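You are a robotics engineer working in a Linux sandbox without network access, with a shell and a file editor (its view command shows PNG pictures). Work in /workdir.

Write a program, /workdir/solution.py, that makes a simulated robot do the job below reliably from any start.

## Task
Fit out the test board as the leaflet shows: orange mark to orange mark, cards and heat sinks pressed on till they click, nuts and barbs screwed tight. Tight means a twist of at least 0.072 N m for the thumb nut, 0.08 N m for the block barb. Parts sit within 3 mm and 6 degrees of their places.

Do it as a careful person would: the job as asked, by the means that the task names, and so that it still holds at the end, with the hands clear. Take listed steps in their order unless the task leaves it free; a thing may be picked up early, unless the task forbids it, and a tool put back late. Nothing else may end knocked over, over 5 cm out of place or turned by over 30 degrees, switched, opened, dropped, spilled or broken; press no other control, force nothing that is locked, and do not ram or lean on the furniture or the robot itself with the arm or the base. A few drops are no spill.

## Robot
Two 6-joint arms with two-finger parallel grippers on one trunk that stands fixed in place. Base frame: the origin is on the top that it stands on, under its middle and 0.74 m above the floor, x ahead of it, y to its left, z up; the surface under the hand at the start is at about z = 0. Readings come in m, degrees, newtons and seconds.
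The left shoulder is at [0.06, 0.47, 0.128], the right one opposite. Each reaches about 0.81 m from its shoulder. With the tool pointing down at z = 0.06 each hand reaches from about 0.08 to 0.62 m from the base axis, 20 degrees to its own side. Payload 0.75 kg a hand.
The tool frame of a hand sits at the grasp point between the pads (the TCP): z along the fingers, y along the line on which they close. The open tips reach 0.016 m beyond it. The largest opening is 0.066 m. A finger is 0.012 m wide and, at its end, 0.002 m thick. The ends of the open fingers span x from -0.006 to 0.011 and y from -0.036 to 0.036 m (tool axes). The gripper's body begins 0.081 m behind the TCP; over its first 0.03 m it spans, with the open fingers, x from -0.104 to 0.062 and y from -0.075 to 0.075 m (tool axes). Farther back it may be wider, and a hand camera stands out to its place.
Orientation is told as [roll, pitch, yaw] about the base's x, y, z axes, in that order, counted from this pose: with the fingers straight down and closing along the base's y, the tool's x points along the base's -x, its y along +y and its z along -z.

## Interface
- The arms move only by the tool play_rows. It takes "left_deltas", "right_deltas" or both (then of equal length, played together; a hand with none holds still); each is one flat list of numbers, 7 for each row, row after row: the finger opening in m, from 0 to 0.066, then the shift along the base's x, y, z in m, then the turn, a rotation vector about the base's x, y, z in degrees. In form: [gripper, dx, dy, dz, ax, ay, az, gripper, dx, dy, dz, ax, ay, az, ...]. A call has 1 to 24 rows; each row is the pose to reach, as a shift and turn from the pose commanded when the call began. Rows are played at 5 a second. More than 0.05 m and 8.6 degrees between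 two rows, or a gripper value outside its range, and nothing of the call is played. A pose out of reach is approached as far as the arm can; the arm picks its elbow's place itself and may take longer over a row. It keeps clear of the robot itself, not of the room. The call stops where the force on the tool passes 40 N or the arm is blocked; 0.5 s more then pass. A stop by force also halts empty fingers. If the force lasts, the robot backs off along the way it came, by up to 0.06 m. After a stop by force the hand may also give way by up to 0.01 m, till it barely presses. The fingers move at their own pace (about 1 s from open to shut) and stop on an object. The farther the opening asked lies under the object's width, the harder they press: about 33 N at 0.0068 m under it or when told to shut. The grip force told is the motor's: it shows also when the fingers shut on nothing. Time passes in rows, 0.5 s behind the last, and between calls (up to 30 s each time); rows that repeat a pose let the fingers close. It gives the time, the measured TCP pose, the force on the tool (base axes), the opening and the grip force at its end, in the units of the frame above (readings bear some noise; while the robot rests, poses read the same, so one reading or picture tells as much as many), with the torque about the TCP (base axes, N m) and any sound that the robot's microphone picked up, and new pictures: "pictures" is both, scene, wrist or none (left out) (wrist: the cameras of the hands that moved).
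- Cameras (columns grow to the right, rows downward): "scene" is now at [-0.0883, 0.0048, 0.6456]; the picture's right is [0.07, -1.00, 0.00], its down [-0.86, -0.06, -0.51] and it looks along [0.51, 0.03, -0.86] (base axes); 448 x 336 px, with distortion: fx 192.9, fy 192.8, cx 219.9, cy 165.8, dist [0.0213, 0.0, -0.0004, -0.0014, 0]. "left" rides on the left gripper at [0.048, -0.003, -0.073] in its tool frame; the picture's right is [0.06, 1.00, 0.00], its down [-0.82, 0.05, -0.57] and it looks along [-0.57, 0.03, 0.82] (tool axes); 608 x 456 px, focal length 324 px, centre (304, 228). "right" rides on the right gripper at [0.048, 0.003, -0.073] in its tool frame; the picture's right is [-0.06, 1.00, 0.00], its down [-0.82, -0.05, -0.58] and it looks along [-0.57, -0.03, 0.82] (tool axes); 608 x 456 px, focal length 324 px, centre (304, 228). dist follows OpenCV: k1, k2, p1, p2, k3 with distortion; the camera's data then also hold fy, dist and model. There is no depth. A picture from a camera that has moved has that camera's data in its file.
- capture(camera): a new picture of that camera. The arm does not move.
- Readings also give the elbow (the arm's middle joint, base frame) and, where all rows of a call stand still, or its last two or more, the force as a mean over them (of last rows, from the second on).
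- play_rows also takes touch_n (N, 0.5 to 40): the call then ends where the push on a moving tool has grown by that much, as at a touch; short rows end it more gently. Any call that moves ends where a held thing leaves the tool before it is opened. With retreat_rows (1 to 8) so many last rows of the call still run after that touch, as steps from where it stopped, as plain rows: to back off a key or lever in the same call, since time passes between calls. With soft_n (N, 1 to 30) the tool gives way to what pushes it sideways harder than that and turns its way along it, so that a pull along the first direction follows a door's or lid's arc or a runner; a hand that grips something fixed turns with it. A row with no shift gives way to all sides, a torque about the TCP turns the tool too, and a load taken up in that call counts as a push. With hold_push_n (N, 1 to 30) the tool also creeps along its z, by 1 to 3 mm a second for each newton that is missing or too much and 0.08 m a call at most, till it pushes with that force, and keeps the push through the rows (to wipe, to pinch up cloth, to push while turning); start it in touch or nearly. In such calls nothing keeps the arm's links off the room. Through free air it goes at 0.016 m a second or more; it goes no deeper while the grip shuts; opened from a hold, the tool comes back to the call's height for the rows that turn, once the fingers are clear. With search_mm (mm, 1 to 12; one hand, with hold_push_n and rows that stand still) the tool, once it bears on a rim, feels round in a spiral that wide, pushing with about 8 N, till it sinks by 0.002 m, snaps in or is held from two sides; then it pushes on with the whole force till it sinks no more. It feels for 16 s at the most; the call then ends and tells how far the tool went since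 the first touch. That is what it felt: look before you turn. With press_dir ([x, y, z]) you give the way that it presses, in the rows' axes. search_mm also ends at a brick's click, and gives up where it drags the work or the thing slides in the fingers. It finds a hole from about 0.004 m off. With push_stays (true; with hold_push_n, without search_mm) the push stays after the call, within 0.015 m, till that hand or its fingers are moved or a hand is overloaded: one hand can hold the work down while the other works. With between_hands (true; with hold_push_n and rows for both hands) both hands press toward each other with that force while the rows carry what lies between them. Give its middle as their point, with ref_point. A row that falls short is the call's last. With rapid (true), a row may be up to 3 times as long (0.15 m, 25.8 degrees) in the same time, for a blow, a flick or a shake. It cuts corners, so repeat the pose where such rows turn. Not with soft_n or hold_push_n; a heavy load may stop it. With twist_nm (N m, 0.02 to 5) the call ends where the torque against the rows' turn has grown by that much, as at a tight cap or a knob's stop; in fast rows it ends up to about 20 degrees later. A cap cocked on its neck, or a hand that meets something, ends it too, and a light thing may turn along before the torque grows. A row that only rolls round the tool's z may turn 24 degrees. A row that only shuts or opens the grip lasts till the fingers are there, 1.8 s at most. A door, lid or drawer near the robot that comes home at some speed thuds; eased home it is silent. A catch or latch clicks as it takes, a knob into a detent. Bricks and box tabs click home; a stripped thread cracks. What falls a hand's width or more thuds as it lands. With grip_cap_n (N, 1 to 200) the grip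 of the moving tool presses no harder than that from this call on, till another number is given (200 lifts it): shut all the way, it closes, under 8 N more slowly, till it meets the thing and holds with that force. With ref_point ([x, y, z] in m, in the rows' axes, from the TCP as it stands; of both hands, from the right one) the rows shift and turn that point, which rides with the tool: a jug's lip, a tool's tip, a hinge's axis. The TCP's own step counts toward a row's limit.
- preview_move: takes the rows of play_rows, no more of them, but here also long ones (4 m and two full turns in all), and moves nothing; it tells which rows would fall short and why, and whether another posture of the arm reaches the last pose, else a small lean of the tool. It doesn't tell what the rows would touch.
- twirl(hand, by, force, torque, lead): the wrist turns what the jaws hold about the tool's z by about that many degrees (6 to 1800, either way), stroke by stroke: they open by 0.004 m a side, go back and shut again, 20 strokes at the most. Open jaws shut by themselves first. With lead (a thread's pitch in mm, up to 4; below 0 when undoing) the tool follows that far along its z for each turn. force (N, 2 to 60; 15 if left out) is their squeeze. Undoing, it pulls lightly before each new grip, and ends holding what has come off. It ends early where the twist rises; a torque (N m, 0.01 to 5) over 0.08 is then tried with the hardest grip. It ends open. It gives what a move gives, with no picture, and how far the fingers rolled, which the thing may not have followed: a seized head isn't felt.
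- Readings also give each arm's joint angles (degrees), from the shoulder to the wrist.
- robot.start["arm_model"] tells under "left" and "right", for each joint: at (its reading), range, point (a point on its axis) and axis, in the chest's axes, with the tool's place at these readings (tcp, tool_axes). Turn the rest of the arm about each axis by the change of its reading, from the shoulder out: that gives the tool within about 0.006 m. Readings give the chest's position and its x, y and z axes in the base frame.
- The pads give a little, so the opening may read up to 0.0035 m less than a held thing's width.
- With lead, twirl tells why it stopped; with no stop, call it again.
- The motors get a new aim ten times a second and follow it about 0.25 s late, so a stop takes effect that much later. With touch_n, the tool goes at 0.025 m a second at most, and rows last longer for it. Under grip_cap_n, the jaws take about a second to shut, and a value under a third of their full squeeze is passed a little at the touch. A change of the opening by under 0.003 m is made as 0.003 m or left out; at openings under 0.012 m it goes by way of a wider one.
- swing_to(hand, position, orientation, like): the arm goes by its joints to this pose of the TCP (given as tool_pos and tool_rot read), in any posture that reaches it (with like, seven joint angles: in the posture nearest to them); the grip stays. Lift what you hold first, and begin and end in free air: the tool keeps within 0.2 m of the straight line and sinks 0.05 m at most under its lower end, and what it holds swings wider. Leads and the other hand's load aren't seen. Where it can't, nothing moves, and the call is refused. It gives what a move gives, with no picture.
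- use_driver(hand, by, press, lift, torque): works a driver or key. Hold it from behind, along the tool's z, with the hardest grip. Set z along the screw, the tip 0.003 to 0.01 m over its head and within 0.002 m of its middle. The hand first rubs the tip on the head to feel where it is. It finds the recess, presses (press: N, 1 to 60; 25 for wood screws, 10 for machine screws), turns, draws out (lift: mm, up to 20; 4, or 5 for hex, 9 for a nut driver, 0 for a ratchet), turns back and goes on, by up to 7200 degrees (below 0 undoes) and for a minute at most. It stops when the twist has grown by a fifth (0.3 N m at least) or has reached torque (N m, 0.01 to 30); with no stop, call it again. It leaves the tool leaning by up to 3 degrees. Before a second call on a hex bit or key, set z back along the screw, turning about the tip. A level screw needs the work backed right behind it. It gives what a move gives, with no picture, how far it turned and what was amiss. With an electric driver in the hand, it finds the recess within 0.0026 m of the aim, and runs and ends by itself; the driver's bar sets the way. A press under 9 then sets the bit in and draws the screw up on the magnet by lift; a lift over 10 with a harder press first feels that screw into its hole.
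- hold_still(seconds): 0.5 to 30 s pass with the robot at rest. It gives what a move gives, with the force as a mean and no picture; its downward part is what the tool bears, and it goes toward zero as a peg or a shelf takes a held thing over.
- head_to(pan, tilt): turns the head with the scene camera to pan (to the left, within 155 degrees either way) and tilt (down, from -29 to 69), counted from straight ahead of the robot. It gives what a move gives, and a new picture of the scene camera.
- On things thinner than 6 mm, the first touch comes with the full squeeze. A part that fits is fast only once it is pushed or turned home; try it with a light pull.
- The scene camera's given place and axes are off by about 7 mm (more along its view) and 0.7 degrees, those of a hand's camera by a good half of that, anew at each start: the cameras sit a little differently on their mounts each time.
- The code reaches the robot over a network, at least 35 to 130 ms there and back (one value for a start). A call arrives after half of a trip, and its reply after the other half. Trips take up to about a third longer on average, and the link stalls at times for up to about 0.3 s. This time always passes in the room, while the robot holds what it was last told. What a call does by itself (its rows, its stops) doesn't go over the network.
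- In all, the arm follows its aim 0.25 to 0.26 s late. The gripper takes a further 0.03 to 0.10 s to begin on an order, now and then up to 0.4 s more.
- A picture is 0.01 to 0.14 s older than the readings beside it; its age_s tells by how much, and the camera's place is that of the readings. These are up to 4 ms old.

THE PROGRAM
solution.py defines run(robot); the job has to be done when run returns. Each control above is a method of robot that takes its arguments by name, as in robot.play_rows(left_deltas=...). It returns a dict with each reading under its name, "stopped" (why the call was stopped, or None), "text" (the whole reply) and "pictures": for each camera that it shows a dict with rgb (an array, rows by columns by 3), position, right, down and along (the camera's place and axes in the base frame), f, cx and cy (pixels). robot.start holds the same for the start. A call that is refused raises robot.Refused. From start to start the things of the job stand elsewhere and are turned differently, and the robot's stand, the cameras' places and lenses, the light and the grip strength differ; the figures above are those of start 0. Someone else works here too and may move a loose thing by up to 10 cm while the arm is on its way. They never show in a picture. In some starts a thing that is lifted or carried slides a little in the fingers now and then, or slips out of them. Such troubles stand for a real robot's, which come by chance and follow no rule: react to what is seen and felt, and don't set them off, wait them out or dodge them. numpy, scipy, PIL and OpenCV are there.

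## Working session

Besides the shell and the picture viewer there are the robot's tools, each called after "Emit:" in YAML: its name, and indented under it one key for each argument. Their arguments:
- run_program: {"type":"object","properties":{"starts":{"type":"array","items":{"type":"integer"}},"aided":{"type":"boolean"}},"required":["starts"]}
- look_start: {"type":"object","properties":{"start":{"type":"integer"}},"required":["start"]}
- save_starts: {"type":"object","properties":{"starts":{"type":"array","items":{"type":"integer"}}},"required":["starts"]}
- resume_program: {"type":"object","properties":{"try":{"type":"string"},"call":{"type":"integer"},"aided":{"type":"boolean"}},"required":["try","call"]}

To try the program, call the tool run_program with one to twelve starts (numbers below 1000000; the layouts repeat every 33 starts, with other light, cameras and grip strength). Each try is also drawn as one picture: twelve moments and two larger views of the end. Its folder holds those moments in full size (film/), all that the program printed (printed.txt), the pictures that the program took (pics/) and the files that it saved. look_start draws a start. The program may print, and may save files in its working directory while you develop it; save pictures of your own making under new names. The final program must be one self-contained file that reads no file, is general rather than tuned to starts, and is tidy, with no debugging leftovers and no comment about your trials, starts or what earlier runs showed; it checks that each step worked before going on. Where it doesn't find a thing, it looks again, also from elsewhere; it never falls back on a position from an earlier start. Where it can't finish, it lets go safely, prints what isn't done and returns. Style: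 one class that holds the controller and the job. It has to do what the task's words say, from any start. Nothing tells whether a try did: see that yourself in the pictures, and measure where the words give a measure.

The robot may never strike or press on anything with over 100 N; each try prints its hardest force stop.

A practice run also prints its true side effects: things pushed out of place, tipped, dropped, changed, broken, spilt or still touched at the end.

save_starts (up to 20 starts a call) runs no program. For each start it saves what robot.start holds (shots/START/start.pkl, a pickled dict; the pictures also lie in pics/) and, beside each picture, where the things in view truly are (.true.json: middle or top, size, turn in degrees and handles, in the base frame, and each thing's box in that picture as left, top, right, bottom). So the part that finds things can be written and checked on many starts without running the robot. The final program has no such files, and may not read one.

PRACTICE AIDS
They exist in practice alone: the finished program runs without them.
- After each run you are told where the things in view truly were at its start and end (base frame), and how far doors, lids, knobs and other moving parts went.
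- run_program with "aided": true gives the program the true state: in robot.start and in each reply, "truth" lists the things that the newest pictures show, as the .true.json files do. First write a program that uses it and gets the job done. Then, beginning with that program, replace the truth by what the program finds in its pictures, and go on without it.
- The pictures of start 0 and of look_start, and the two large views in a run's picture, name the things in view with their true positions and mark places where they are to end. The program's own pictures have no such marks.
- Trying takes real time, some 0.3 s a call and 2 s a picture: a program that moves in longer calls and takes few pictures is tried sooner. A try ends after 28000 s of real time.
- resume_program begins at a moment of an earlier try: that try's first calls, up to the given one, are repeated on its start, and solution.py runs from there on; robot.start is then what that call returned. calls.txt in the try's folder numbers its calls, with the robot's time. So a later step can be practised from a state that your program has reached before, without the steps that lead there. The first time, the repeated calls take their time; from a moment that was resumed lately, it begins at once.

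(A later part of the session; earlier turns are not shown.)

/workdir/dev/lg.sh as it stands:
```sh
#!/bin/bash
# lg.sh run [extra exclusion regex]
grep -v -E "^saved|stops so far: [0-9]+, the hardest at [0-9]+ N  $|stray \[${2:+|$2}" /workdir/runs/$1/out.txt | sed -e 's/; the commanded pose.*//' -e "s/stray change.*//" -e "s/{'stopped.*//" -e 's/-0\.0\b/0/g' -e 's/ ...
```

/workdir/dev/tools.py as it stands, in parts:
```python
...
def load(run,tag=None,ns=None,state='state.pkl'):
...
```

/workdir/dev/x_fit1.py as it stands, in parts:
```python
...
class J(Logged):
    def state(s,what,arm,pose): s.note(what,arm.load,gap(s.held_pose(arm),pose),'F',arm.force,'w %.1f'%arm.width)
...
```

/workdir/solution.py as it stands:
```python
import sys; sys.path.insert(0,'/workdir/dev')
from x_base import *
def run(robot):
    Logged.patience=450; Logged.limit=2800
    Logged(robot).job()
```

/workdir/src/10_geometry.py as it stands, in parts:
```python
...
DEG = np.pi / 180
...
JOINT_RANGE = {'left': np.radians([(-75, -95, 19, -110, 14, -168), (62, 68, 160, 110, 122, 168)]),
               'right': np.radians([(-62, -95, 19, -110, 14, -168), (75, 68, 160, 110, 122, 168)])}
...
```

```bash
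cd /workdir/dev; sed -n 90,150p ../src/22_room.py; cat tools.py; cat lay.py
```

```text
    tools, clear = frame(SHOULDERS[arm.name]) @ forward(q), np.ones(len(q), bool)
    for axis, below, above in ((SHOULDERS[arm.name][:2], (112, 118, 118, 112, 109, 110, 118), 80), ((0, 0), (62,) * 7, 40)):
        near = length(tools[:, :2, 3] - axis) < 310
        x, y, z = np.moveaxis(carry(np.float32(tools[near]), np.float32(hand_points(66)[0][::3])) - (*axis, 0), -1, 0)
        low_down = np.interp(np.abs(np.arctan2(y, x)), np.arange(7) * 20 * DEG, below)
        clear[near] &= (np.hypot(x, y) > np.where(z < 115, low_down, above)).all(1)
    return clear


def hand_bodies(tool, opening):
    return [(FINGERS[side], tool @ frame(side * opening / 2 * Y)) for side in (-1, 1)] + [(PALM, tool)]


def touching(points, margin, bodies):
    """Which points come nearer to one of the bodies (a model and its frame) than the margin."""
    hit, margin = np.zeros(points.shape[:-1], bool), np.broadcast_to(margin, points.shape[:-1])
    for model, T in bodies:
        corners = carry(T, model.corners)
        near = ((points > corners.min(0) - MARGINS[-1]) & (points < corners.max(0) + MARGINS[-1])).all(-1)
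        if near.any():
            hit[near] |= distance_to(model, carry(invert(T), points[near])) < margin[near]
    return hit


def heap(heights, model, T):
    """Raises a height map (1 mm cells, heights in 0.1 mm) to the top of a model."""
    normals = model.planes[:, :3] @ T[:3, :3].T
    planes = np.float32(np.c_[normals, model.planes[:, 3] - normals @ T[:3, 3] - 0.2])
    solids = [piece for piece in model.pieces if piece.normal is None]
    for piece, own in zip(solids, np.split(planes, model.firsts[1:])):
        corners = carry(T, piece.corners)[:, :2] - MAP_CORNER
        low, high = np.clip([corners.min(0), corners.max(0) + 2], 0, MAP_SHAPE).astype(int)
        x, y = (np.arange(low[k], high[k], dtype=np.float32) + MAP_CORNER[k] for k in (0, 1))
        top, bottom = np.full((2, len(x), len(y)), [[[3000]], [[-1000]]], np.float32)
        for a, b, c, d in own:
            level = -(a * x[:, None] + b * y + d) / (c if abs(c) > 1e-5 else 1e-5)
            top, bottom = (np.minimum(top, level), bottom) if c > -1e-5 else (top, np.maximum(bottom, level))
        window = heights[low[0]:high[0], low[1]:high[1]]
        window[:] = np.maximum(window, np.where(top >= bottom, 10 * top - 2, 0))


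def cell_of(points):
    i = np.clip(points[..., 0] + np.float32(0.5 - MAP_CORNER[0]), 0, MAP_SHAPE[0] - 1).astype(np.int32)
    j = np.clip(points[..., 1] + np.float32(0.5 - MAP_CORNER[1]), 0, MAP_SHAPE[1] - 1).astype(np.int32)
    return i * MAP_SHAPE[1] + j


def height_at(heights, points):
    return heights.take(cell_of(points)) / 10


def with_margins(heights):
    """The height map grown by each of the margins."""
    sizes = [2 * round(0.85 * margin) + 1 for margin in MARGINS]
    return np.stack([cv2.dilate(heights, np.ones((size, size), np.uint8)) + np.int16(10 * margin)
                     for size, margin in zip(sizes, MARGINS)])
import sys,time,pickle,os,glob; sys.path.insert(0,'/workdir/dev')
from job import *
np.set_printoptions(precision=2,suppress=True,linewidth=190)
MODELS=dict(F1=FINGERS[1],F0=FINGERS[-1],PALM=PALM,FORE=FORE,UPPER=UPPER,**{k.name:k.model for k in KINDS}); KIND={k.name:k for k in KINDS}
def load(run,tag=None,ns=None,state='state.pkl'):
    d=glob.glob(f'/workdir/runs/{run}')[0]; st=pickle.load(open(d+'/'+state,'rb')); arms={a['name']:Record(**a) for a in st['arms']}; V=[]
    for f in sorted(glob.glob(d+'/w/*.pkl'),key=lambda f:int(os.path.basename(f)[:-4])):
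        if ns is not None and int(os.path.basename(f)[:-4]) not in ns: continue
        m=pickle.load(open(f,'rb'))
        if tag is not None and m['tag'] not in ([tag] if isinstance(tag,str) else tag): continue
        v=Record(**m); v.rgb=cv2.imread(f[:-3]+'png')[:,:,::-1].copy(); v.centre=np.array([303.5,227.5]); v.arm=arms[m['arm']]; v.run=run
        v.blockers=[(MODELS[n],T) for n,T in v.blockers]; v.cover=[(MODELS[n],T) for n,T in v.cover]
        V.append(v)
    st=Record(**st); st.arms=list(arms.values()); st.dir=d
    st.shift=np.r_[np.round((st.base[:2,3]-(-303,-25))/50)*50+(-303,-25),0]
    return V,st
def truth(st):
    return [(k[0],np.array(k[1:])+st.shift,t.get('yaw',t.get('turn')),t) for k,t in st.things.items()]
def dummy(st):
    j=Job.__new__(Job); j.random=np.random.default_rng(0); j.arms=st.arms; j.base=st.base; j.parts=[]; j.leaflet=st.leaflet; j.maps={}
    for a in j.arms: a.load=None
    j.furnish(); return j
def vis(model,T,v,others=()):
    E=model.edges; eye=(invert(T)@v.pose)[:3,3]; d=unit(eye-E[:,:3]); a,b=(d*E[:,6:9]).sum(1),(d*E[:,9:12]).sum(1)
    k=np.nonzero(np.where(E[:,12]>0,a*b<0,np.maximum(a,b)>0.1))[0]
    return k[~hidden_by(model,eye,E[k,:3])]
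def crop(v,items,centre,half,size=380,gamma=0.8,upright=True):
    """virtual camera aimed at centre, showing +-half mm, z up; items=[(model,T)]"""
    c=np.array(centre,float); d=c-v.pose[:3,3]; P=facing(d,-Z if abs(unit(d)[2])<0.97 else -X,v.pose[:3,3]); f=size/2/half*length(d)
    w=Record(pose=P,f=f,centre=np.array([size/2,size/2])); K=lambda u:np.array([[u.f,0,u.centre[0]],[0,u.f,u.centre[1]],[0,0,1]])
    im=cv2.warpPerspective(v.rgb,K(v)@v.pose[:3,:3].T@P[:3,:3]@np.linalg.inv(K(w)),(size,size),flags=cv2.INTER_CUBIC|cv2.WARP_INVERSE_MAP)
    im=(255*(im/255.)**gamma).astype(np.uint8)
    for m,T,*col in items:
        k=vis(m,T,v)
        for p in project(w,carry(T,m.edges[k,:3]))[0]:
            if np.abs(p).max()<1e4: cv2.circle(im,(int(p[0]*4),int(p[1]*4)),4,col[0] if col else (255,0,255),-1,cv2.LINE_AA,2)
    cv2.putText(im,str(getattr(v,'n','')),(2,12),0,0.4,(255,255,0),1); return im
def ortho(v,T,xr,yr,z,res=0.15,gamma=0.8,tick=10):
    """plane z of frame T; image x = T.x to the right, image y = T.y up"""
    w=Record(pose=invert(T)@v.pose,f=v.f,centre=v.centre); sh=(int((xr[1]-xr[0])/res),int((yr[1]-yr[0])/res))
    im=from_above(w,v.rgb,(xr[0],yr[0]),sh,res,z); im=np.ascontiguousarray((255*(im/255.)**gamma).astype(np.uint8).transpose(1,0,2)[::-1])
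    return ticks(im,xr,yr,res,tick)
def ticks(im,xr,yr,res,tick):
    for x in np.arange(np.ceil(xr[0]/tick)*tick,xr[1],tick):
        for y in np.arange(np.ceil(yr[0]/tick)*tick,yr[1],tick):
            p=(int((x-xr[0])/res),int(im.shape[0]-1-(y-yr[0])/res)); cv2.drawMarker(im,p,(255,0,255) if x==0 or y==0 else (0,255,255),cv2.MARKER_CROSS,5,1)
            if y-tick<yr[0]: cv2.putText(im,'%d'%x,(p[0]-8,im.shape[0]-3),0,0.33,(255,0,0),1)
            if x-tick<xr[0]: cv2.putText(im,'%d'%y,(0,p[1]+3),0,0.33,(255,0,0),1)
    return im
def sheet(ims,cols,out='a'):
    H=max(i.shape[0] for i in ims);W=max(i.shape[1] for i in ims); ims=[np.pad(i,((0,H-i.shape[0]),(0,W-i.shape[1]),(0,0))) for i in ims]
    while len(ims)%cols: ims.append(np.zeros_like(ims[0]))
    cv2.imwrite(f'/workdir/v/{out}.png',np.vstack([np.hstack(ims[k:k+cols]) for k in range(0,len(ims),cols)])[:,:,::-1])
def flow(ims,width,out='a'):
    rows=[[]]
    for i in ims:
        if rows[-1] and sum(j.shape[1] for j in rows[-1])+i.shape[1]>width: rows.append([])
        rows[-1].append(i)
    R=[]
    for r in rows:
        H=max(i.shape[0] for i in r); a=np.hstack([np.pad(i,((0,H-i.shape[0]),(0,0),(0,0))) for i in r]); R.append(np.pad(a,((0,0),(0,max(0,width-a.shape[1])),(0,0))))
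    cv2.imwrite(f'/workdir/v/{out}.png',np.vstack(R)[:,:,::-1])
def thing(st,name,near=None):
    c=[(carry(st.base,np.array([k[1:]]))[0],t) for k,t in st.things.items() if k[0]==name]
    return min(c,key=lambda c:length(c[0]-near)) if near is not None else c[0]
def aim(V):
    """point where the views' aim rays meet"""
    A=np.zeros((3,3));b=np.zeros(3)
    for v in V: r=v.pose[:3,:3]@unit((0,110-228,324)); M=np.eye(3)-np.outer(r,r); A+=M; b+=M@v.pose[:3,3]
    return np.linalg.solve(A,b)
def share(model,T,V,blockers=(),w=0.6):
    a=b=0
    for v in V:
        P,px,n,s=edges_in_view(model,T,v,blockers(v) if callable(blockers) else blockers)
        if len(P):
            o,st=edge_profiles(v,px,n,3); a+=s@(st*np.exp(-0.5*(o/w)**2)).max(1); b+=s.sum()
    return a/max(b,1)
def fingermask(v):
    return []
def dims(make,P,sets,free=None,rounds=3,span=1.2,doubt=None,step=1.5,blockers=()):
    """sets=[[T,views]]; coordinate search on the edge share"""
    P=dict(P)
    for r in range(rounds):
        m=build(make(Record(**P)),step)
        if doubt is not None:
            for s in sets: s[0]=fit_edges([(m,v,blockers(v) if callable(blockers) else blockers) for v in s[1]],s[0],doubt,reaches=(6,3,2) if r==0 else (2,2))[0]
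        for k in (free or P):
            xs=P[k]+np.linspace(-1,1,7)*span*0.55**r
            sc=[np.mean([share(m,s[0],s[1],blockers,0.9 if r==0 else 0.6) for s in sets]) for m in (build(make(Record(**{**P,k:x})),step) for x in xs)]
            i=int(np.argmax(sc)); x=xs[i]
            if 0<i<6: x+=(xs[1]-xs[0])*(sc[i+1]-sc[i-1])/(4*sc[i]-2*sc[i+1]-2*sc[i-1]+1e-12)
            P[k]=round(float(x),2)
    m=build(make(Record(**P)),step); print(P,'share',[round(share(m,s[0],s[1],blockers),2) for s in sets]); return P,m
def revive(run,at=None):
    """A job as it was at a checkpoint (the last one up to call at)."""
    d=glob.glob(f'/workdir/runs/{run}')[0]; f=d+'/state.pkl'
    if at is not None: f=d+'/w/at%d.pk'%max(n for n in (int(f.split('at')[-1][:-3]) for f in glob.glob(d+'/w/at*.pk')) if n<=at)
    st=pickle.load(open(f,'rb')); j=Job.__new__(Job); j.random=np.random.default_rng(0); j.maps={}
    j.parts=[Record(**{**p,'kind':KIND[p['kind']]}) for p in st['parts']]
    j.arms=[Record(**{**a,'load':None if a['load'] is None else j.parts[a['load']]}) for a in st['arms']]
    j.base,j.leaflet=st['base'],st['leaflet']; j.blanks=[(KIND[k],p) for k,p in st['blanks']]; j.furnish(); j.things=st['things']; j.note=lambda *a:None; return j
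def why(j,part,pose=None,rise=LIFT):
    pose=part.pose if pose is None else pose; kind=part.kind; tools=pose@kind.tool
    for arm in j.arms:
        q=joints_for(arm,tools); above=carry(tools,PALM.corners)[...,2].min(1)>5
        r=above&within_range(arm,q,2*DEG); b=r&within_range(arm,joints_for(arm,backed(tools,STAND_OFF)),1.5*DEG); u=b&within_range(arm,joints_for(arm,raised(tools,rise)),1.5*DEG)
        o=u&off_own_body(arm,q); f=np.isfinite(j.reach_costs(arm,tools,kind.width,part,rise))
        print('   ',arm.name,'above',above.sum(),'range',r.sum(),'backed',b.sum(),'raised',u.sum(),'own',o.sum(),'free',f.sum(),np.flatnonzero(f)[:20])
def gname(kind,g):
    n=[i for i,h in enumerate(kind.grasps) if h is g]
    return n[0] if n else 'IMPROVISED skew %.0f span %.0f'%(length(gap(g.start,g.tool)[3:])/DEG,g.span)
from tools import *
import json
def layout(n):
    t=json.load(open(f'/workdir/shots/{n}/pics/000_scene.true.json')); t=t if isinstance(t,list) else t['things']
    st=[np.array(x['centre'])*1000 for x in t if x['name']=='memory stick']
    return t,st
def pose_of(t,shift):
    k=KIND[t['name']]; c=np.array(t['centre'])*1000+shift; yaw=t['yaw']*DEG
    if k.name=='processor': return frame(c)@about(Z,yaw+np.pi/2)
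    if k.folds: return frame(c)@about(Z,yaw+np.pi/2)@(ON_SIDE if t['tilt']>60 else UPRIGHT)
    return frame(c)@about(Z,yaw+np.pi/2)@(about(X,np.pi/2)@about(Z,np.pi/2) if t['tilt']>60 else UPRIGHT)
def job_for(n):
    t,st=layout(n); j=revive('027_start2',200); 
    dx=st[0][0]+8; dy=max(s[1] for s in st)-283; base=frame((-dx,-dy,0))
    for a in j.arms: a.errors=np.zeros(23); a.shoulder=base@frame(SHOULDERS[a.name]); a.q=j.parking(a,25)
    j.base=base; j.furnish(); sh=base[:3,3]
    j.parts=[Record(kind=KIND[x['name']],pose=pose_of(x,sh),seat=None,failures=0) for x in t if x['name'] in KIND and x['name'] not in('graphics card','memory stick')]
    for p in j.parts:
        p.pose=dropped(p.kind,levelled(p.kind,p.pose)[1][None],j.ground(p))[0]
    return j
if __name__=='__main__':
  for n in range(33):
    j=job_for(n); out=[]
    for p in j.parts:
        c,a,g,_=j.best_grasp(p,False)
        if c>=(6 if p.pose[2,2]>0.9 else 9): out.append('%s%s %s %.1f %s'%(p.kind.name.split()[0 if 'sink' in p.kind.name else -1],'' if p.pose[2,2]>.9 else '(lying)',(invert(j.base)@p.pose)[:2,3].round().astype(int),c,'*' if isinstance(gname(p.kind,g),str) else ''))
    print(n,j.base[:2,3].round(),'; '.join(out),flush=True)
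```

```bash
cd /workdir; grep -l preview_move dev/*.py runs/*/solution.py 2>/dev/null | head; ls runs | sed 's/_.*//' | uniq -c | tr '\n' ' '; ls runs/020* runs/021* 2>/dev/null | head -30
```

```text
dev/x_self.py
runs/008_start0/solution.py
      1 002       1 004       1 005       2 006       1 007       1 008       3 009       2 010       3 011       3 012       8 013       6 014       3 015       2 016       1 017       2 018       3 019       4 020       1 021       6 022       1 023       5 024       2 025       5 026       8 027      10 028 runs/020_start0:
L.pkl
calls.txt
film
film.png
out.txt
pics
printed.txt
solution.py
w

runs/020_start1:
L.pkl
calls.txt
film
film.png
out.txt
pics
printed.txt
solution.py
w

runs/020_start4:
L.pkl
calls.txt
film
film.png
out.txt
pics
printed.txt
```

```bash
cd /workdir; dev/lg.sh 028_start41 'spiral|press|stroke|regrip|other' | sed -n '/search block/,$p' | head -30; echo; dev/lg.sh 028_start53 'spiral|press|other' | sed -n '/===== thumb/,$p' | cut -c1-200 | awk '/===== thumb/{n++} n>=2' | head -150
```

```text
 search block barb [0. 0. 0.]
1057 doubtful False mounting spring at [39.9 69.4 20.4] up [-0.05 -0.18 0.98] true [44. 41. 38.] yaw -55.0 tilt 0 0.64 0.48 0.32
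1061 doubtful False mounting spring at [128.6 28.6 28. ] up [0.03 0.08 1. ] true [44. 41. 38.] yaw -55.0 tilt 0 0.46 0.51 0.25
1065 doubtful False mounting spring at [ 45.4 -29.7 23. ] up [ 0.01 -0.14 0.99] true [ 44. -39. 38.] yaw -161.0 tilt 0 0.48 0.47 0.29
1069 doubtful False mounting spring at [-14.9 -60.5 22.1] up [0.39 0.17 0.91] true [-44. -39. 38.] yaw 114.0 tilt 0 0.58 0.48 0.28
1073 doubtful False mounting spring at [115.3 72.5 23.6] up [0.08 0.14 0.99] true [44. 41. 38.] yaw -55.0 tilt 0 0.40 0.35 0.30
1078 doubtful False mounting spring at [ 127.4 -113.6 31.5] up [-0.93 0.04 0.36] true [ 44. -39. 38.] yaw -161.0 tilt 0 0.59 0.61 0.34
1083 doubtful False thumb nut at [-85.3 -73. 39.7] up [ 0.98 0.14 -0.13] true [-44. -40. 55.] yaw -83.0 tilt 0 0.41 0.42 0.25
1087 doubtful False thumb nut at [107.3 117.5 36.4] up [-1. -0.06 0.04] true [44. 40. 55.] yaw -122.0 tilt 0 0.39 0.44 0.23
1092 doubtful False mounting spring at [ 85. -108.2 32.6] up [ 0.9 0.43 -0.04] true [ 44. -39. 38.] yaw -161.0 tilt 0 0.58 0.53 0.34
1097 doubtful False mounting spring at [69.7 95.9 18.6] up [ 0.99 -0.02 -0.11] true [44. 41. 38.] yaw -55.0 tilt 0 0.37 0.49 0.30
1101 doubtful False mounting spring at [-85.1 66.1 35. ] up [-0.99 -0.07 0.12] true [-44. 40. 38.] yaw -98.0 tilt 0 0.39 0.40 0.25
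1105 doubtful False mounting spring at [-40.6 74.1 25.9] up [-1. 0.01 0.08] true [-44. 40. 38.] yaw -98.0 tilt 0 0.39 0.41 0.31
1158 doubtful False mounting spring at [-247.9 1.2 4.6] up [-0.97 0.09 -0.23] 0.40 0.50 0.38
1162 doubtful True block barb at [-271. 19.4 9.7] up [-1. 0. -0.] true [-271. 19. 10.] yaw -130.0 tilt 90 0.46 0.52 0.78
1167 examined 0.51 [0 0 -0.8 | 0 0 0] 5.46 right block barb at [-158.4 -216.4 9.7] up [-1. 0. -0.] true [-158. -217. 10.] yaw -62.0 tilt 90 0.44 0.66 0.91
 take block barb right 276 lean 38 w 19.6 fits False
1170 stand-off [-0.4 -0.5 -0.1 | -0.9 0.7 0] 0.49 
1172 arrived [-0.3 -0.6 0.6 | 0 0.1 0] 
1172 settled [-0.3 -0.6 0.6 | 0 0.1 0] 
1174 closed -1.60 33.20 
1176 grip [-1.1 0 -0.2 | -0.4 -3.2 -0.4] 0.40 [-0.3 0 -0.4 | -0.4 -3.1 -0.4] False 
1178 grip [-0.1 0 -0.1 | -0.5 -3.1 -0.1] 0.41 [-0.5 -0.1 -0.4 | -0.9 -6.2 -0.5] False 
1180 put [1.0 0 0.3 | -0.4 -0.4 0.4] 
1189 examined 0.43 [0 0 -0.5 | 0 0 0] 0.16 right block barb at [ 191.9 -278.4 14.5] up [ 0. -0. 1.] true [ 192. -278. 14.] yaw 139.0 tilt 0 0.56 0.57 0.95
 take block barb right 34 lean 0 w 19.6 fits True
1192 stand-off [0.3 -0.1 0.1 | 0 -0.5 0] 0.52 
1194 arrived [1.3 1.1 0.4 | 0.1 0 0.2] 
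1196 settled [0.2 0.2 -0.4 | -0.1 0.2 0.2] 
1198 closed -1.00 32.80 

===== thumb nut t 1071.8
 664 examined 0.50 [0 0 -0.7 | 0 0 0] 0.20 right thumb nut at [-102.2 -163.4 8. ] up [ 0. -0. 1.] true [-102. -163. 8.] yaw 78.0 tilt 0 0.49 0.96 0.37
 take thumb nut right 14 lean 0 w 17.6 fits True
 667 stand-off [0.4 0.1 0 | -3.1 -0.9 0] 0.56 
 669 arrived [0.5 0.8 -0.1 | -0.1 0 -0.1] 
 669 settled [0.5 0.8 -0.1 | -0.1 0 -0.1] 
 671 closed -0.90 33.00 
 673 grip [0.2 0 0.3 | 0.6 2.9 -0.1] 0.52 [-0.6 0 0.5 | 0.6 3.0 -0.1] False 
 675 grip [-0.2 -0.2 -0.1 | -0.8 -0.4 -0.1] 0.47 [-0.8 -0.2 0.4 | -0.2 2.5 -0.2] False 
 677 grip [0 0.1 0 | -0.7 0.1 0] 0.48 [-0.8 -0.1 0.4 | -0.8 2.7 -0.2] False 
 681 aimed [0.1 0.5 9.9 | -0.9 -0.3 4.0] 
 682 dipped [-0.2 -0.2 4.9 | -1.4 -0.1 4.0] [-2.4 -4.4 6.3] 
 682 lodged 4.90 
 685 stroke True 283.96 3.55 [-0. -0. -0.] [1. 1.9 1.3] 17.10 3.29 
 686 regrip [0 -0.3 -0.4 | -1.7 2.8 0] 
 689 regrip [-0.1 -0.6 0.9 | 0 -0.2 0] 
 692 stroke True 299.91 2.96 [-0.1 0.1 0. ] [1.1 4.2 3.4] 16.30 1.54 
 693 regrip [-0.8 -0.4 -1.0 | -0.3 0 0] 
 694 regrip [-1.4 0.6 -0.8 | -0.1 0 0] 
 698 stroke True 299.85 2.38 [0.1 0. 0. ] [-1.3 -3.6 -0.8] 17.50 1.42 
 699 regrip [-0.2 -0.1 -0.4 | -0.2 -0.2 0] 
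 700 regrip [-0.8 -0.2 0 | -0.2 -0.1 0] 
 703 stroke True 299.91 1.80 [-0.1 0. 0. ] [2.2 3.4 1.2] 16.30 2.43 
 704 regrip [-0.2 -0.8 1.1 | -0.5 0.1 0] 
 705 regrip [0 -0.3 1.8 | -0.3 0 0] 
 709 stroke True 299.39 1.22 [ 0.1 -0. 0. ] [-1.3 -5.2 0.2] 17.10 1.65 
 710 regrip [-0.1 0 1.0 | -0.3 0.1 0] 
 711 regrip [-0.9 0.1 1.2 | -0.3 0.1 0] 
 715 stroke True 299.59 0.63 [ 0.1 -0. 0. ] [-1. -5. -0.1] 16.30 0.60 
 716 regrip [-0.2 -0.5 0.4 | -0.9 0 0] 
 717 regrip [0.1 -0.1 1.1 | -0.7 0.1 0] 
 720 stroke True 299.78 0.05 [-0.1 0.1 -0. ] [-1. -0.6 -1.3] 17.10 1.24 
 721 regrip [0 0 1.7 | -0.7 0.2 0] 
 722 regrip [0.4 1.0 2.7 | -0.5 0.1 0] 
 726 play_rows stopped in row 9 (right hand): the torque grew by the amount asked
 726 stroke False 147.51 -0.24 [-0.1 -0. -0.1] [0.9 2. 1.4] 16.30 0.78 
 728 regrip [0.5 1.4 5.3 | -0.9 0.2 0] 
 730 regrip [0.2 1.0 0.3 | -0.6 0.1 0] 
 733 play_rows stopped in row 7 (right hand): the torque grew by the amount asked
 733 tighten False 17.05 [ 0.2 -0. -0.1] [-1.1 -1.9 0.1] 15.60 
 743 verified [0 -0.1 1.2 | 1.5 0.4 0] 0.58 proud 1.16 thumb nut at [-44. -40.1 55.9] up [ 0.01 -0.02 1. ] true [-44. -40. 55.] yaw -140.0 tilt 0 
===== thumb nut t 1215.4
 747 examined 0.61 [0 0 0.2 | 0 0 0] 4.94 right thumb nut at [-221.4 -187.8 8. ] up [ 0. -0. 1.] true [-221. -188. 8.] yaw 91.0 tilt 0 0.55 1.19 0.33
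 take thumb nut right 132 lean 20 w 17.6 fits False
 750 stand-off [-0.2 -0.2 0 | -0.5 -0.1 0.1] 0.55 
 752 arrived [0.1 1.3 0 | 0 0 -0.2] 
 755 settled [0.9 -0.1 0 | -0.2 0.1 0] 
 757 closed -1.30 33.60 
 759 grip [0.3 -0.1 0.4 | 0.5 7.0 0.3] 0.48 [-0.5 -0.1 0.1 | 0.5 7.1 0.3] False 
 761 grip [-2.1 -0.2 2.1 | -0.1 -5.5 0.2] 0.65 [-2.7 -0.3 2.2 | 0.3 1.6 0.5] False 
 763 put [-0.8 0.8 -2.7 | -0.2 0.1 -0.2] 
 772 examined 0.58 [0 0 -0.4 | 0 0 0] 0.22 right thumb nut at [ 178.1 -379.1 8. ] up [0. 0. 1.] true [ 178. -379. 8.] yaw 171.0 tilt 0 0.60 1.10 0.33
 take thumb nut right 21 lean 0 w 17.6 fits True
 775 stand-off [-0.2 0.5 -0.1 | -1.3 0.2 0.2] 0.70 
 777 arrived [0.6 1.4 0.1 | 0 -0.1 -0.1] 
 778 settled [-0.6 -0.3 0.3 | -0.5 0.3 -0.2] 
 780 closed -1.30 33.00 
 782 grip [0.3 -0.2 0.4 | -0.4 2.1 0] 0.54 [0.1 -0.2 0.1 | -0.4 2.2 0] False 
 784 grip [0 0 0 | -1.5 0.1 0] 0.47 [0 -0.2 0.1 | -1.9 2.3 0] False 
 786 grip [0 0 0 | -1.7 -2.3 0] 0.47 [0 -0.1 0.1 | -3.6 0.1 0] False 
 790 aimed [2.2 5.8 22.6 | 2.0 -0.1 3.3] 
 791 dipped [2.4 5.1 7.3 | 0.8 0.3 3.3] [0.1 0.7 9. ] 
 792 lodged 3.42 
 795 play_rows stopped in row 6 (right hand): the torque grew by the amount asked
 795 stroke False 99.12 3.91 [-0.1 0. -0. ] [0.2 2.8 2.6] 16.30 -0.32 
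 797 regrip [7.6 -1.9 -5.7 | 3.0 2.0 0] 
 800 regrip [-0.6 -0.5 -5.2 | -0.1 -0.6 0] 
 808 regrip [1.5 3.5 12.6 | 0.7 -1.0 0] 
 810 regrip [-0.6 0.5 -0.1 | -0.1 -0.4 0] 
 821 verified [-0.1 -0.1 4.3 | 0.2 0.1 0] 0.17 proud 4.29 thumb nut at [-44. 40. 58.8] up [0. 0. 1.] true [-44. -17. 23.] yaw 91.0 tilt 90 
 825 verified [1.4 0.6 -0.4 | 0.7 -0.4 0] 0.17 proud -0.39 thumb nut at [-44. 40. 58.8] up [0. 0. 1.] true [-44. -17. 23.] yaw 91.0 tilt 90 
Setback: the thumb nut is not home.
 833 not found thumb nut at [-44. 40. 58.8] up [0. 0. 1.] true [-44. -17. 23.] yaw 91.0 tilt 90 0.47 0.45 0.24
Setback: the thumb nut is not where it was.
 search thumb nut [-44. 40. 59.]
 852 doubtful False thumb nut at [-70.6 119.2 22.9] up [0.99 0.1 0.12] true [-44. -17. 23.] yaw 91.0 tilt 90 0.50 0.51 0.31
 856 doubtful False thumb nut at [-48. 41.5 56.3] up [ 0.99 0.16 -0.02] true [-44. -17. 23.] yaw 91.0 tilt 90 0.40 0.44 0.25
 861 doubtful False thumb nut at [-38.6 -87.4 20.9] up [ 0.98 0.14 -0.16] true [-44. -40. 55.] yaw -140.0 tilt 0 0.45 0.45 0.30
 866 doubtful True thumb nut at [-44.2 -16.8 23.6] up [-1. -0. -0.] true [-44. -17. 23.] yaw 91.0 tilt 90 0.63 0.82 0.37
 870 examined 0.49 [0 0 -0.8 | 0 0 0] inf left thumb nut at [-44.3 -17.3 23.6] up [-1. 0. -0.] true [-44. -17. 23.] yaw 91.0 tilt 90 0.63 0.84 0.42
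Setback: no grasp gets the thumb nut fitted.
 876 examined 0.46 [0 0 -0.3 | 0 0 0] inf left thumb nut at [-44.4 -17.1 23.6] up [-1. 0. 0.] true [-44. -17. 23.] yaw 91.0 tilt 90 0.62 0.82 0.39
Setback: no grasp gets the thumb nut fitted.
 882 examined 0.45 [0 0 -0.8 | 0 0 0] inf left thumb nut at [-44.3 -17.1 23.6] up [-1. 0. -0.] true [-44. -17. 23.] yaw 91.0 tilt 90 0.60 0.78 0.36
Setback: no grasp gets the thumb nut fitted.
 888 examined 0.45 [0 0 -0.8 | 0 0 0] inf left thumb nut at [-44.3 -17.1 23.6] up [-1. -0. -0.] true [-44. -17. 23.] yaw 91.0 tilt 90 0.62 0.81 0.43
Setback: no grasp gets the thumb nut fitted.
 894 examined 0.48 [0 0 -0.8 | 0 0 0] inf left thumb nut at [-44.3 -17.2 23.6] up [-1. 0. 0.] true [-44. -17. 23.] yaw 91.0 tilt 90 0.57 0.84 0.41
Setback: no grasp gets the thumb nut fitted.
 901 examined 0.44 [0 0 -0.8 | 0 0 0] inf left thumb nut at [-44.2 -17.3 23.6] up [-1. -0. 0.] true [-44. -17. 23.] yaw 91.0 tilt 90 0.65 0.83 0.42
Setback: no grasp gets the thumb nut fitted.
 907 examined 0.46 [0 0 -0.9 | 0 0 0] inf left thumb nut at [-44.3 -17.2 23.6] up [-1. -0. 0.] true [-44. -17. 23.] yaw 91.0 tilt 90 0.58 0.83 0.36
Setback: no grasp gets the thumb nut fitted.
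 913 examined 0.44 [0 0 -1.2 | 0 0 0] inf left thumb nut at [-44.3 -16.8 23.6] up [-1. 0. 0.] true [-44. -17. 23.] yaw 91.0 tilt 90 0.67 0.80 0.35
Setback: no grasp gets the thumb nut fitted.
 919 examined 0.44 [0 0 -0.9 | 0 0 0] inf left thumb nut at [-44.3 -16.8 23.6] up [-1. 0. -0.] true [-44. -17. 23.] yaw 91.0 tilt 90 0.63 0.81 0.37
Setback: no grasp gets the thumb nut fitted.
 925 examined 0.49 [0 0 -0.9 | 0 0 0] inf left thumb nut at [-44.4 -16.8 23.6] up [-1. 0. -0.] true [-44. -17. 23.] yaw 91.0 tilt 90 0.66 0.88 0.35
Setback: no grasp gets the thumb nut fitted.
 931 examined 0.46 [0 0 0 | 0 0 0] inf left thumb nut at [-44.4 -17.2 22.9] up [-0.99 -0.14 -0.02] true [-44. -17. 23.] yaw 91.0 tilt 90 0.61 0.78 0.36
Setback: no grasp gets the thumb nut fitted.
 937 examined 0.48 [0 0 0 | 0 0 0] inf left thumb nut at [-44.3 -17.3 22.7] up [-0.94 0.34 -0. ] true [-44. -17. 23.] yaw 91.0 tilt 90 0.60 0.82 0.35
Setback: no grasp gets the thumb nut fitted.
 943 examined 0.46 [0 0 -0.6 | 0 0 0] inf left thumb nut at [-44.3 -17.2 23.6] up [-1. 0. -0.] true [-44. -17. 23.] yaw 91.0 tilt 90 0.57 0.81 0.38
Setback: no grasp gets the thumb nut fitted.
GAVE UP the thumb nut does not get fitted
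===== thumb nut t 1589.7
 950 examined 0.45 [0 0 -1.0 | 0 0 0] inf left thumb nut at [-44.3 -17.2 23.6] up [-1. -0. -0.] true [-44. -17. 23.] yaw 91.0 tilt 90 0.58 0.76 0.35
Setback: no grasp gets the thumb nut fitted.
 956 examined 0.50 [0 0 -1.0 | 0 0 0] inf left thumb nut at [-44.3 -17.2 23.6] up [-1. 0. -0.] true [-44. -17. 23.] yaw 91.0 tilt 90 0.60 0.80 0.33
Setback: no grasp gets the thumb nut fitted.
 962 examined 0.50 [0 0 -0.4 | 0 0 0] inf left thumb nut at [-44.3 -17. 23.6] up [-1. 0. 0.] true [-44. -17. 23.] yaw 91.0 tilt 90 0.74 0.85 0.40
Setback: no grasp gets the thumb nut fitted.
 968 examined 0.47 [0 0 -1.0 | 0 0 0] inf left thumb nut at [-44.3 -17.4 23.6] up [-1. -0. -0.] true [-44. -17. 23.] yaw 91.0 tilt 90 0.63 0.81 0.37
Setback: no grasp gets the thumb nut fitted.
 974 examined 0.41 [0 0 -0.7 | 0 0 0] inf left thumb nut at [-44.2 -17.3 23.6] up [-1. -0. -0.] true [-44. -17. 23.] yaw 91.0 tilt 90 0.64 0.76 0.35
Setback: no grasp gets the thumb nut fitted.
 980 examined 0.46 [0 0 -0.9 | 0 0 0] inf left thumb nut at [-44.3 -17.2 23.6] up [-1. -0. 0.] true [-44. -17. 23.] yaw 91.0 tilt 90 0.62 0.79 0.35
Setback: no grasp gets the thumb nut fitted.
 986 examined 0.47 [0 0 -0.8 | 0 0 0] inf left thumb nut at [-44.3 -17.1 23.6] up [-1. 0. -0.] true [-44. -17. 23.] yaw 91.0 tilt 90 0.57 0.80 0.38
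Setback: no grasp gets the thumb nut fitted.
 992 examined 0.54 [0 0 -0.9 | 0 0 0] inf left thumb nut at [-44.3 -17.1 23.6] up [-1. -0. -0.] true [-44. -17. 23.] yaw 91.0 tilt 90 0.63 0.90 0.39
Setback: no grasp gets the thumb nut fitted.
 998 examined 0.46 [0 0 -0.8 | 0 0 0] inf left thumb nut at [-44.3 -17.2 23.6] up [-1. 0. -0.] true [-44. -17. 23.] yaw 91.0 tilt 90 0.60 0.80 0.39
Setback: no grasp gets the thumb nut fitted.
1004 examined 0.44 [0 0 0 | 0 0 0] inf left thumb nut at [-44.4 -17.2 22.6] up [-0.81 0.58 -0.02] true [-44. -17. 23.] yaw 91.0 tilt 90 0.65 0.79 0.34
Setback: no grasp gets the thumb nut fitted.
1010 examined 0.53 [0 0 0 | 0 0 0] inf left thumb nut at [-44.2 -17.2 23.1] up [-1. 0.05 0.03] true [-44. -17. 23.] yaw 91.0 tilt 90 0.67 0.85 0.36
Setback: no grasp gets the thumb nut fitted.
1016 examined 0.43 [0 0 -1.0 | 0 0 0] inf left thumb nut at [-44.3 -17.1 23.6] up [-1. -0. -0.] true [-44. -17. 23.] yaw 91.0 tilt 90 0.63 0.80 0.31
Setback: no grasp gets the thumb nut fitted.
1022 examined 0.47 [0 0 -0.6 | 0 0 0] inf left thumb nut at [-44.3 -17.1 23.6] up [-1. 0. 0.] true [-44. -17. 23.] yaw 91.0 tilt 90 0.61 0.86 0.34
Setback: no grasp gets the thumb nut fitted.
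1028 examined 0.43 [0 0 -1.0 | 0 0 0] inf left thumb nut at [-44.2 -17.5 23.6] up [-1. -0. -0.] true [-44. -17. 23.] yaw 91.0 tilt 90 0.58 0.82 0.40
Setback: no grasp gets the thumb nut fitted.
1034 examined 0.51 [0 0 -0.7 | 0 0 0] inf left thumb nut at [-44.3 -17.2 23.6] up [-1. 0. -0.] true [-44. -17. 23.] yaw 91.0 tilt 90 0.66 0.90 0.33
Setback: no grasp gets the thumb nut fitted.
1040 examined 0.44 [0 0 -1.0 | 0 0 0] inf left thumb nut at [-44.3 -17.4 23.6] up [-1. -0. -0.] true [-44. -17. 23.] yaw 91.0 tilt 90 0.60 0.77 0.40
Setback: no grasp gets the thumb nut fitted.
GAVE UP the thumb nut does not get fitted
===== block barb t 1788.0
1047 examined 0.47 [0 0 0.1 | 0 0 0] 12.10 right block barb at [-217.1 -95.9 9.7] up [-1. 0. -0.] true [-217. -96. 10.] yaw 167.0 tilt 90 0.46 0.63 0.89
 take block barb right 372 lean 45 w 19.6 fits False
1050 stand-off [-0.2 -0.1 0.3 | 0.4 -0.5 -1.1] 0.47 
1052 arrived [0.4 -0.8 -0.4 | -0.2 -0.1 0.2] 
1052 settled [0.4 -0.8 -0.4 | -0.2 -0.1 0.2] 
1054 closed -1.00 33.10 
1056 grip [-0.8 -0.1 -0.3 | 0 -2.5 0.1] 0.51 [-0.1 -0.1 -0.4 | 0 -2.4 0.1] False 
1059 grip [0 0 0 | -0.2 -0.1 0.1] 0.55 [-0.1 -0.1 -0.4 | -0.2 -2.5 0.2] False 
1061 put [1.3 1.6 0.2 | 0 -0.5 0.2] 
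```

```bash
cd /workdir/dev; cat mv.py; python3 mv.py 028_start53 783 800; cat x_self.py
```

```text
import sys; sys.path.insert(0,'/workdir/dev')
from tools import *
st=pickle.load(open(f'/workdir/runs/{sys.argv[1]}/state.pkl','rb')); a,b=int(sys.argv[2]),int(sys.argv[3])
for n,name,q0,l0,rows,q1,l1,F,ok,o in st['moves']:
    if a<=n<=b: print(n,len(rows),'want',((rows[-1]-q0)/DEG).round(2),'got',((q1-q0)/DEG).round(2),'aim-q',((l1-q1)/DEG).round(2),'dz %.1f'%(forward(q1)[2,3]-forward(q0)[2,3]),F[:3],ok,{k:v for k,v in o.items() if v})
783 21 want [ 53.32  33.56 -67.8    1.72  35.52  -4.67] got [ 53.26  33.15 -67.25   1.54  35.46  -4.59] aim-q [ 0.1  -1.   -0.98  0.15  0.1  -0.01] dz 40.4 [-2.7 -7.1 -2.2] True {}
785 6 want [-0.27 -3.04  9.5   1.05 -7.66 -0.68] got [-0.32 -2.84 10.36  1.15 -8.4  -0.87] aim-q [ 0.1  -1.51 -1.39 -0.08  0.78  0.25] dz -25.5 [ 4.3 12.9  0.8] True {}
787 3 want [ 0.   -2.    2.    0.   -2.    0.15] got [-0.02 -2.08  2.18 -0.04 -2.03  0.18] aim-q [ 0.08 -1.26 -0.82  0.04  0.16  0.07] dz 9.3 [3.1 9.4 1. ] True {}
788 3 want [ 0.   -2.    2.    0.1  -2.   -1.98] got [ 0.03 -1.59  1.18  0.03 -1.64 -1.81] aim-q [ 0.03 -1.72  0.15  0.07 -0.22 -0.08] dz 9.8 [ 0.3 -2.  -1.5] True {}
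789 3 want [ 0.   -0.92  2.   -0.   -2.   -1.3 ] got [ 0.04 -0.63  1.1   0.04 -1.52 -1.2 ] aim-q [ 0.02 -1.67  0.33 -0.03 -0.42 -0.05] dz 0.7 [-3. -8. -2.] True {}
790 3 want [ 0.    0.    2.   -0.13 -1.41 -0.5 ] got [-0.01 -0.07  1.21 -0.03 -0.92 -0.41] aim-q [ 0.07 -1.38  0.32 -0.09 -0.52 -0.05] dz -5.7 [ 0.3 -1.9 -0.6] True {}
791 5 want [0.   2.07 0.   0.   0.   0.  ] got [-0.01  1.49  0.05 -0.12 -0.33 -0.07] aim-q [ 0.08  0.04  0.27  0.03 -0.19  0.02] dz -15.2 [0.1 0.7 9. ] True {'touches': True}
792 12 want [ 0.    0.4   0.    0.31  0.12 -0.  ] got [ 0.    0.39  0.    0.14 -0.41  0.09] aim-q [ 0.08 -0.53  0.26  0.27  0.55 -0.07] dz -3.9 [-1.1 -3.8  0.9] True {'touches': True}
793 1 want [0. 0. 0. 0. 0. 0.] got [-0.08 -0.05  0.14  0.28 -0.11  0.01] aim-q [ 0.16 -0.48  0.12 -0.02  0.65 -0.08] dz -0.2 [0.6 2.9 1.6] True {'grip_cap_n': 12, 'touches': True}
794 1 want [0. 0. 0. 0. 0. 0.] got [ 0.01 -0.01  0.06 -0.   -0.05  0.01] aim-q [ 0.15 -0.47  0.06 -0.02  0.7  -0.09] dz -0.2 [1.6 2.1 1.8] True {'touches': True}
795 13 want [  0.     0.18   0.1   -0.     0.01 280.68] got [-0.63  0.07  0.44 -0.33  0.99 99.12] aim-q [0. 0. 0. 0. 0. 0.] dz -3.2 [0.2 2.8 2.6] False {'twist_nm': 0.06, 'touches': True}
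797 1 want [0. 0. 0. 0. 0. 0.] got [-0.   -0.05  0.39 -0.03 -0.47 -0.1 ] aim-q [ 0.21 -0.48 -0.3  -0.08  0.21  0.24] dz -1.5 [1.7 2.8 1.8] True {}
798 3 want [ 1.82  2.   -2.   -2.    2.    2.  ] got [ 2.02  2.03 -3.29 -2.05  2.76  1.96] aim-q [-0.13 -1.49  0.84  0.03 -0.78  0.08] dz -2.9 [-3.9 -9.5 -0.4] True {}
799 3 want [ 0.    0.   -1.71 -1.47  2.    0.46] got [ 0.02  0.01 -1.32 -1.36  1.71  0.44] aim-q [ 0.01 -1.48 -0.74 -0.13  0.17  0.07] dz 7.0 [ 0.6  0.3 -2. ] True {}
800 6 want [   0.      0.      0.      0.      0.   -120.74] got [   0.02   -0.02    0.64   -0.15   -0.53 -120.38] aim-q [ 0.01 -1.44 -1.07  0.11  0.46 -0.43] dz -3.1 [ 2.3 10.5  1.1] True {}
from x_base import *
def go(robot):
    j=Logged(robot); rnd=np.random.default_rng(j.start_no); out=[]
    for arm in j.arms: j.anchor(arm); j.follow(arm,j.arc_way(arm.q,j.parking(arm,25)),50); j.anchor(arm)
    for arm in j.arms:
        sh=np.array(SHOULDERS[arm.name]); side=np.sign(sh[1]); n=0
        while n<330:
            mode=n%3
            centre=sh[:2] if mode<2 else np.zeros(2)
            a=rnd.uniform(-2.2,2.2) if mode<2 else rnd.uniform(-0.6,2.6)*side
            d=np.array([np.cos(a),np.sin(a),0]); z=rnd.choice([rnd.uniform(5,60),rnd.uniform(5,330)])
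            lean=rnd.uniform(0,1)**1.3*1.5; az=rnd.uniform(0,7)
            R=facing(-Z*np.cos(lean)+np.sin(lean)*np.array([np.cos(az),np.sin(az),0]),about(Z,rnd.uniform(0,7))[:3,1])
            rs=np.arange(330,20,-8) if mode<2 else np.arange(280,0,-8)
            T=frame(np.r_[centre,z]+rs[:,None]*d-sh,R[:3,:3]); q=inverse(T); ok=within_range(arm,q,1*DEG)&(carry(T,PALM.corners)[...,2].min(1)+128>5)
            if ok.sum()<8: continue
            last=np.flatnonzero(ok)[-1]; first=last
            while first>0 and ok[first-1] and last-first<18: first-=1
            if last-first<8 or rs[last]>(230 if mode<2 else 150): continue
            way=j.arc_way(arm.aim,q[first]); way=way[np.linspace(0,len(way)-1,6).round().astype(int)[1:]]
            rows=np.vstack([way,q[first+1:last+1]])
            steps=gap(forward(rows),forward(arm.aim)); deltas=np.c_[np.full(len(rows),0.066),steps[:,:3]/1000,steps[:,3:]/DEG]
            try: r=robot.preview_move(**{arm.name+'_deltas':deltas.ravel().tolist()})
            except robot.Refused as e: print('refused',e); n+=1; continue
            out.append((arm.name,mode,rows,r['text'])); n+=1
            if n<12: print(arm.name,mode,len(rows),r['text'][:700])
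    pickle.dump(out,open('self.pkl','wb'))
```

```bash
cd /workdir/dev; sed -n '/^# -.*arm/,$p' ../src/10_geometry.py | head -150; cat > /tmp/s.py <<'E'
from tools import *
st=pickle.load(open('/workdir/runs/028_start53/state.pkl','rb'))
for n,name,q0,l0,rows,q1,l1,F,ok,o in st['moves']:
    if 783<=n<=792: print(n,name,(q1/DEG).round(1))
print(JOINT_RANGE['right']/DEG)
E
PYTHONPATH=. python3 /tmp/s.py
```

```text
# ------------------------------------------------------------------------------------ the arms

UPPER_ARM, ELBOW_SET, FOREARM, HAND = np.hypot(59.55, 300), np.arctan2(59.55, 300), 300.0, 199.7
SHOULDERS = {'left': (59.9, 470, 128), 'right': (59.9, -470, 128)}
MOUNTS = {'left': frame((47.7, -2.85, -72.1)) @ turn(np.radians((-28.07, -26.43, 83.64))),
          'right': frame((47.7, 2.85, -73.6)) @ turn(np.radians((-26.86, -28.51, 90.21)))}
DOWN = frame(axes=np.diag([-1.0, 1.0, -1.0]))
JOINT_AXES = np.array([Z, Y, Y, Z, Y, Z])
LINKS = np.array([0 * Z, 0 * Z, (59.55, 0, 300), FOREARM * Z, 0 * Z, HAND * Z])
JOINT_RANGE = {'left': np.radians([(-75, -95, 19, -110, 14, -168), (62, 68, 160, 110, 122, 168)]),
               'right': np.radians([(-62, -95, 19, -110, 14, -168), (75, 68, 160, 110, 122, 168)])}
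SAG, FRICTION = np.radians([0, 1.43, 0.55, 0.45, 0.2, 0]), np.radians([0.15, 0.22, 0.17, 0.1, 0.14, 0.12])
JITTER = np.radians([0.1, 0.14, 0.2, 0.14, 0.18, 0.19])
STIFFNESS = np.array([200, 550, 550, 110, 250, 50]) * 1000.0  # N mm for a radian
# What is unknown about an arm: joint offsets, sag of four joints, shoulder frame, hand length, camera mount.
ARM_SPREAD = np.r_[[3 * DEG] * 6, [0.3 * DEG] * 4, 25, 25, 2, 0.3 * DEG, 0.3 * DEG, 0.1 * DEG,
                   1, [3] * 3, [0.7 * DEG] * 3]


def link_frames(q):
    """The frames behind the six joints, from the shoulder; the last is the tool's."""
    steps = turn(np.asarray(q)[..., None] * JOINT_AXES)
    steps[..., :3, 3] = LINKS
    for j in range(1, 6):
        steps[..., j, :, :] = steps[..., j - 1, :, :] @ steps[..., j, :, :]
    return steps


def forward(q):
    return link_frames(q)[..., 5, :, :]


def shoulder_and_elbow(radius, height):
    cosine = (radius ** 2 + height ** 2 - UPPER_ARM ** 2 - FOREARM ** 2) / (2 * UPPER_ARM * FOREARM)
    bend = np.arccos(np.clip(cosine, -1, 1))
    lift = np.arctan2(FOREARM * np.sin(bend), UPPER_ARM + FOREARM * np.cos(bend))
    return np.arctan2(radius, height) - lift - ELBOW_SET, bend + ELBOW_SET


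def inverse(T):
    """Joint angles for tool frames; out of reach, the elbow comes out stretched beyond its range."""
    x, y, z = np.moveaxis(T[..., :3, 3] - HAND * T[..., :3, 2], -1, 0)
    waist = np.arctan2(y, x)
    shoulder, elbow = shoulder_and_elbow(np.hypot(x, y), z)
    M = about(Y, -shoulder - elbow) @ about(Z, -waist) @ T
    return np.stack([waist, shoulder, elbow, np.arctan2(M[..., 1, 2], M[..., 0, 2]),
                     np.arccos(np.clip(M[..., 2, 2], -1, 1)), np.arctan2(M[..., 2, 1], -M[..., 2, 0])], -1)


def to_cylinder(q):
    """Coordinates in which a straight way keeps the hand's height and lean and the joints' ranges."""
    upper, fore = q[1] + ELBOW_SET, q[1] + q[2]
    return np.array([q[0], UPPER_ARM * np.sin(upper) + FOREARM * np.sin(fore),
                     UPPER_ARM * np.cos(upper) + FOREARM * np.cos(fore), q[3], fore + q[4], q[5]])


def from_cylinder(c):
    shoulder, elbow = shoulder_and_elbow(c[..., 1], c[..., 2])
    return np.stack([c[..., 0], shoulder, elbow, c[..., 3], c[..., 4] - shoulder - elbow, c[..., 5]], -1)


def jacobian(q, point=None):
    """How a point that rides on the tool shifts and turns with each joint (6 x 6)."""
    links = link_frames(q)
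    axes = np.einsum('jab,jb->ja', links[:, :3, :3], JOINT_AXES)
    point = links[5, :3, 3] if point is None else point
    return np.hstack([np.cross(axes, point - links[:, :3, 3]), axes]).T


def weight_moments(q):
    """The arm's weight on the shoulder, elbow, forearm roll and wrist pitch, each about 1 at most."""
    upper, fore = np.sin(q[..., 1] + ELBOW_SET), np.sin(q[..., 1] + q[..., 2])
    level = np.cos(q[..., 1] + q[..., 2])
    pitch = fore * np.cos(q[..., 3]) * np.cos(q[..., 4]) + level * np.sin(q[..., 4])
    return np.stack([0.6 * upper + 0.4 * fore, fore, -fore * np.sin(q[..., 3]) * np.sin(q[..., 4]), pitch], -1)


def dead_band(q):
    """How far the joints' aims may lie from their readings without moving them: the middle and half the width."""
    sag = SAG * np.r_[0, weight_moments(q), 0]
    return -sag, FRICTION + 0.53 * np.abs(sag)


def joint_errors(arm, q):
    errors = np.zeros_like(q) + arm.errors[:6]
    errors[..., 1:5] += arm.errors[6:10] * weight_moments(q)
    return errors


def shoulder_frame(arm):
    return nudged(arm.shoulder, arm.errors[10:16])


def mount_frame(arm):
    return nudged(MOUNTS[arm.name], arm.errors[17:23])


def true_tool(arm, q):
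    """Where the tool truly is in the world when the joints read q."""
    return true_links(arm, q)[2]


def true_links(arm, q):
    """The frames of the upper arm, the forearm and the tool."""
    links = shoulder_frame(arm) @ link_frames(q + joint_errors(arm, q))
    return links[..., 1, :, :], links[..., 2, :, :], backed(links[..., 5, :, :], -arm.errors[16])


def joints_for(arm, T):
    """What the joints read when the tool is truly at T."""
    q = inverse(invert(shoulder_frame(arm)) @ backed(T, arm.errors[16]))
    return q - joint_errors(arm, q - arm.errors[:6])


def within_range(arm, q, margin=0.0):
    low, high = JOINT_RANGE[arm.name]
    return ((q > low + margin) & (q < high - margin)).all(-1)


def camera_model(arm, q):
    """The hand camera's true frame, and its derivative by the arm's unknown errors (6 x 23)."""
    base, true_q = shoulder_frame(arm), q + joint_errors(arm, q)
    tool = true_tool(arm, q)
    camera = tool @ mount_frame(arm)
    joints = np.kron(np.eye(2), base[:3, :3]) @ jacobian(true_q, (invert(base) @ camera)[:3, 3])
    stand = np.eye(6)
    stand[:3, 3:] = np.cross(np.eye(3), camera[:3, 3] - base[:3, 3]).T
    return camera, np.hstack([joints, joints[:, 1:5] * weight_moments(q), stand,
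                              np.r_[tool[:3, 2], 0, 0, 0][:, None], np.kron(np.eye(2), tool[:3, :3])])


def refit_arm(arm):
    """Fits the arm's errors to all its sightings of the board and of its own fingers."""
    for _ in range(3):
        normal, right = np.diag(ARM_SPREAD ** -2.0), -arm.errors / ARM_SPREAD ** 2
        for q, seen, weight in arm.sightings:
            if q is None:
                miss, slope = gap(seen, mount_frame(arm)), np.eye(23)[17:]
            else:
                camera, slope = camera_model(arm, q)
                miss = gap(seen, camera)
            trust = 1 / np.sqrt(1 + miss @ weight @ miss / 20)
            normal += trust * slope.T @ weight @ slope
            right += trust * slope.T @ weight @ miss
        step = np.linalg.solve(normal, right)
        arm.errors, arm.doubt = arm.errors + step, np.linalg.inv(normal)
        if np.abs(step / ARM_SPREAD).max() < 0.01:
            breakTraceback (most recent call last):
  File "/tmp/s.py", line 1, in <module>
    from tools import *
  File "/workdir/dev/tools.py", line 2, in <module>
    from job import *
  File "/workdir/dev/job.py", line 11, in <module>
    import cv2
ModuleNotFoundError: No module named 'cv2'
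```

```bash
cd /workdir/dev; echo 'cd /workdir/dev; PYTHONPATH=/workdir/dev:$PYTHONPATH python3 "$@"' > /usr/local/bin/py 2>/dev/null && chmod +x /usr/local/bin/py || (echo 'cd /workdir/dev; PYTHONPATH=/workdir/dev:$PYTHONPATH python3 "$@"' > /workdir/dev/py; chmod +x /workdir/dev/py); which py; ls /workdir/dev/py; PYTHONPATH=.:$PYTHONPATH python3 /tmp/s.py
```

```text
/workdir/dev/py
783 right [  69.5   55.4   25.7   -0.8  100.8 -126.6]
785 right [  69.2   52.5   36.     0.3   92.4 -127.5]
787 right [  69.2   50.5   38.2    0.3   90.4 -127.3]
788 right [  69.2   48.9   39.4    0.3   88.8 -129.1]
789 right [  69.3   48.2   40.5    0.4   87.3 -130.3]
790 right [  69.3   48.2   41.7    0.4   86.3 -130.7]
791 right [  69.3   49.7   41.8    0.2   86.  -130.8]
792 right [  69.3   50.    41.8    0.4   85.6 -130.7]
[[ -62.  -95.   19. -110.   14. -168.]
 [  75.   68.  160.  110.  122.  168.]]bash: /usr/local/bin/py: No such file or directory
which: no py in (/usr/local/sbin:/usr/local/bin:/usr/sbin:/usr/bin:/sbin:/bin)
```

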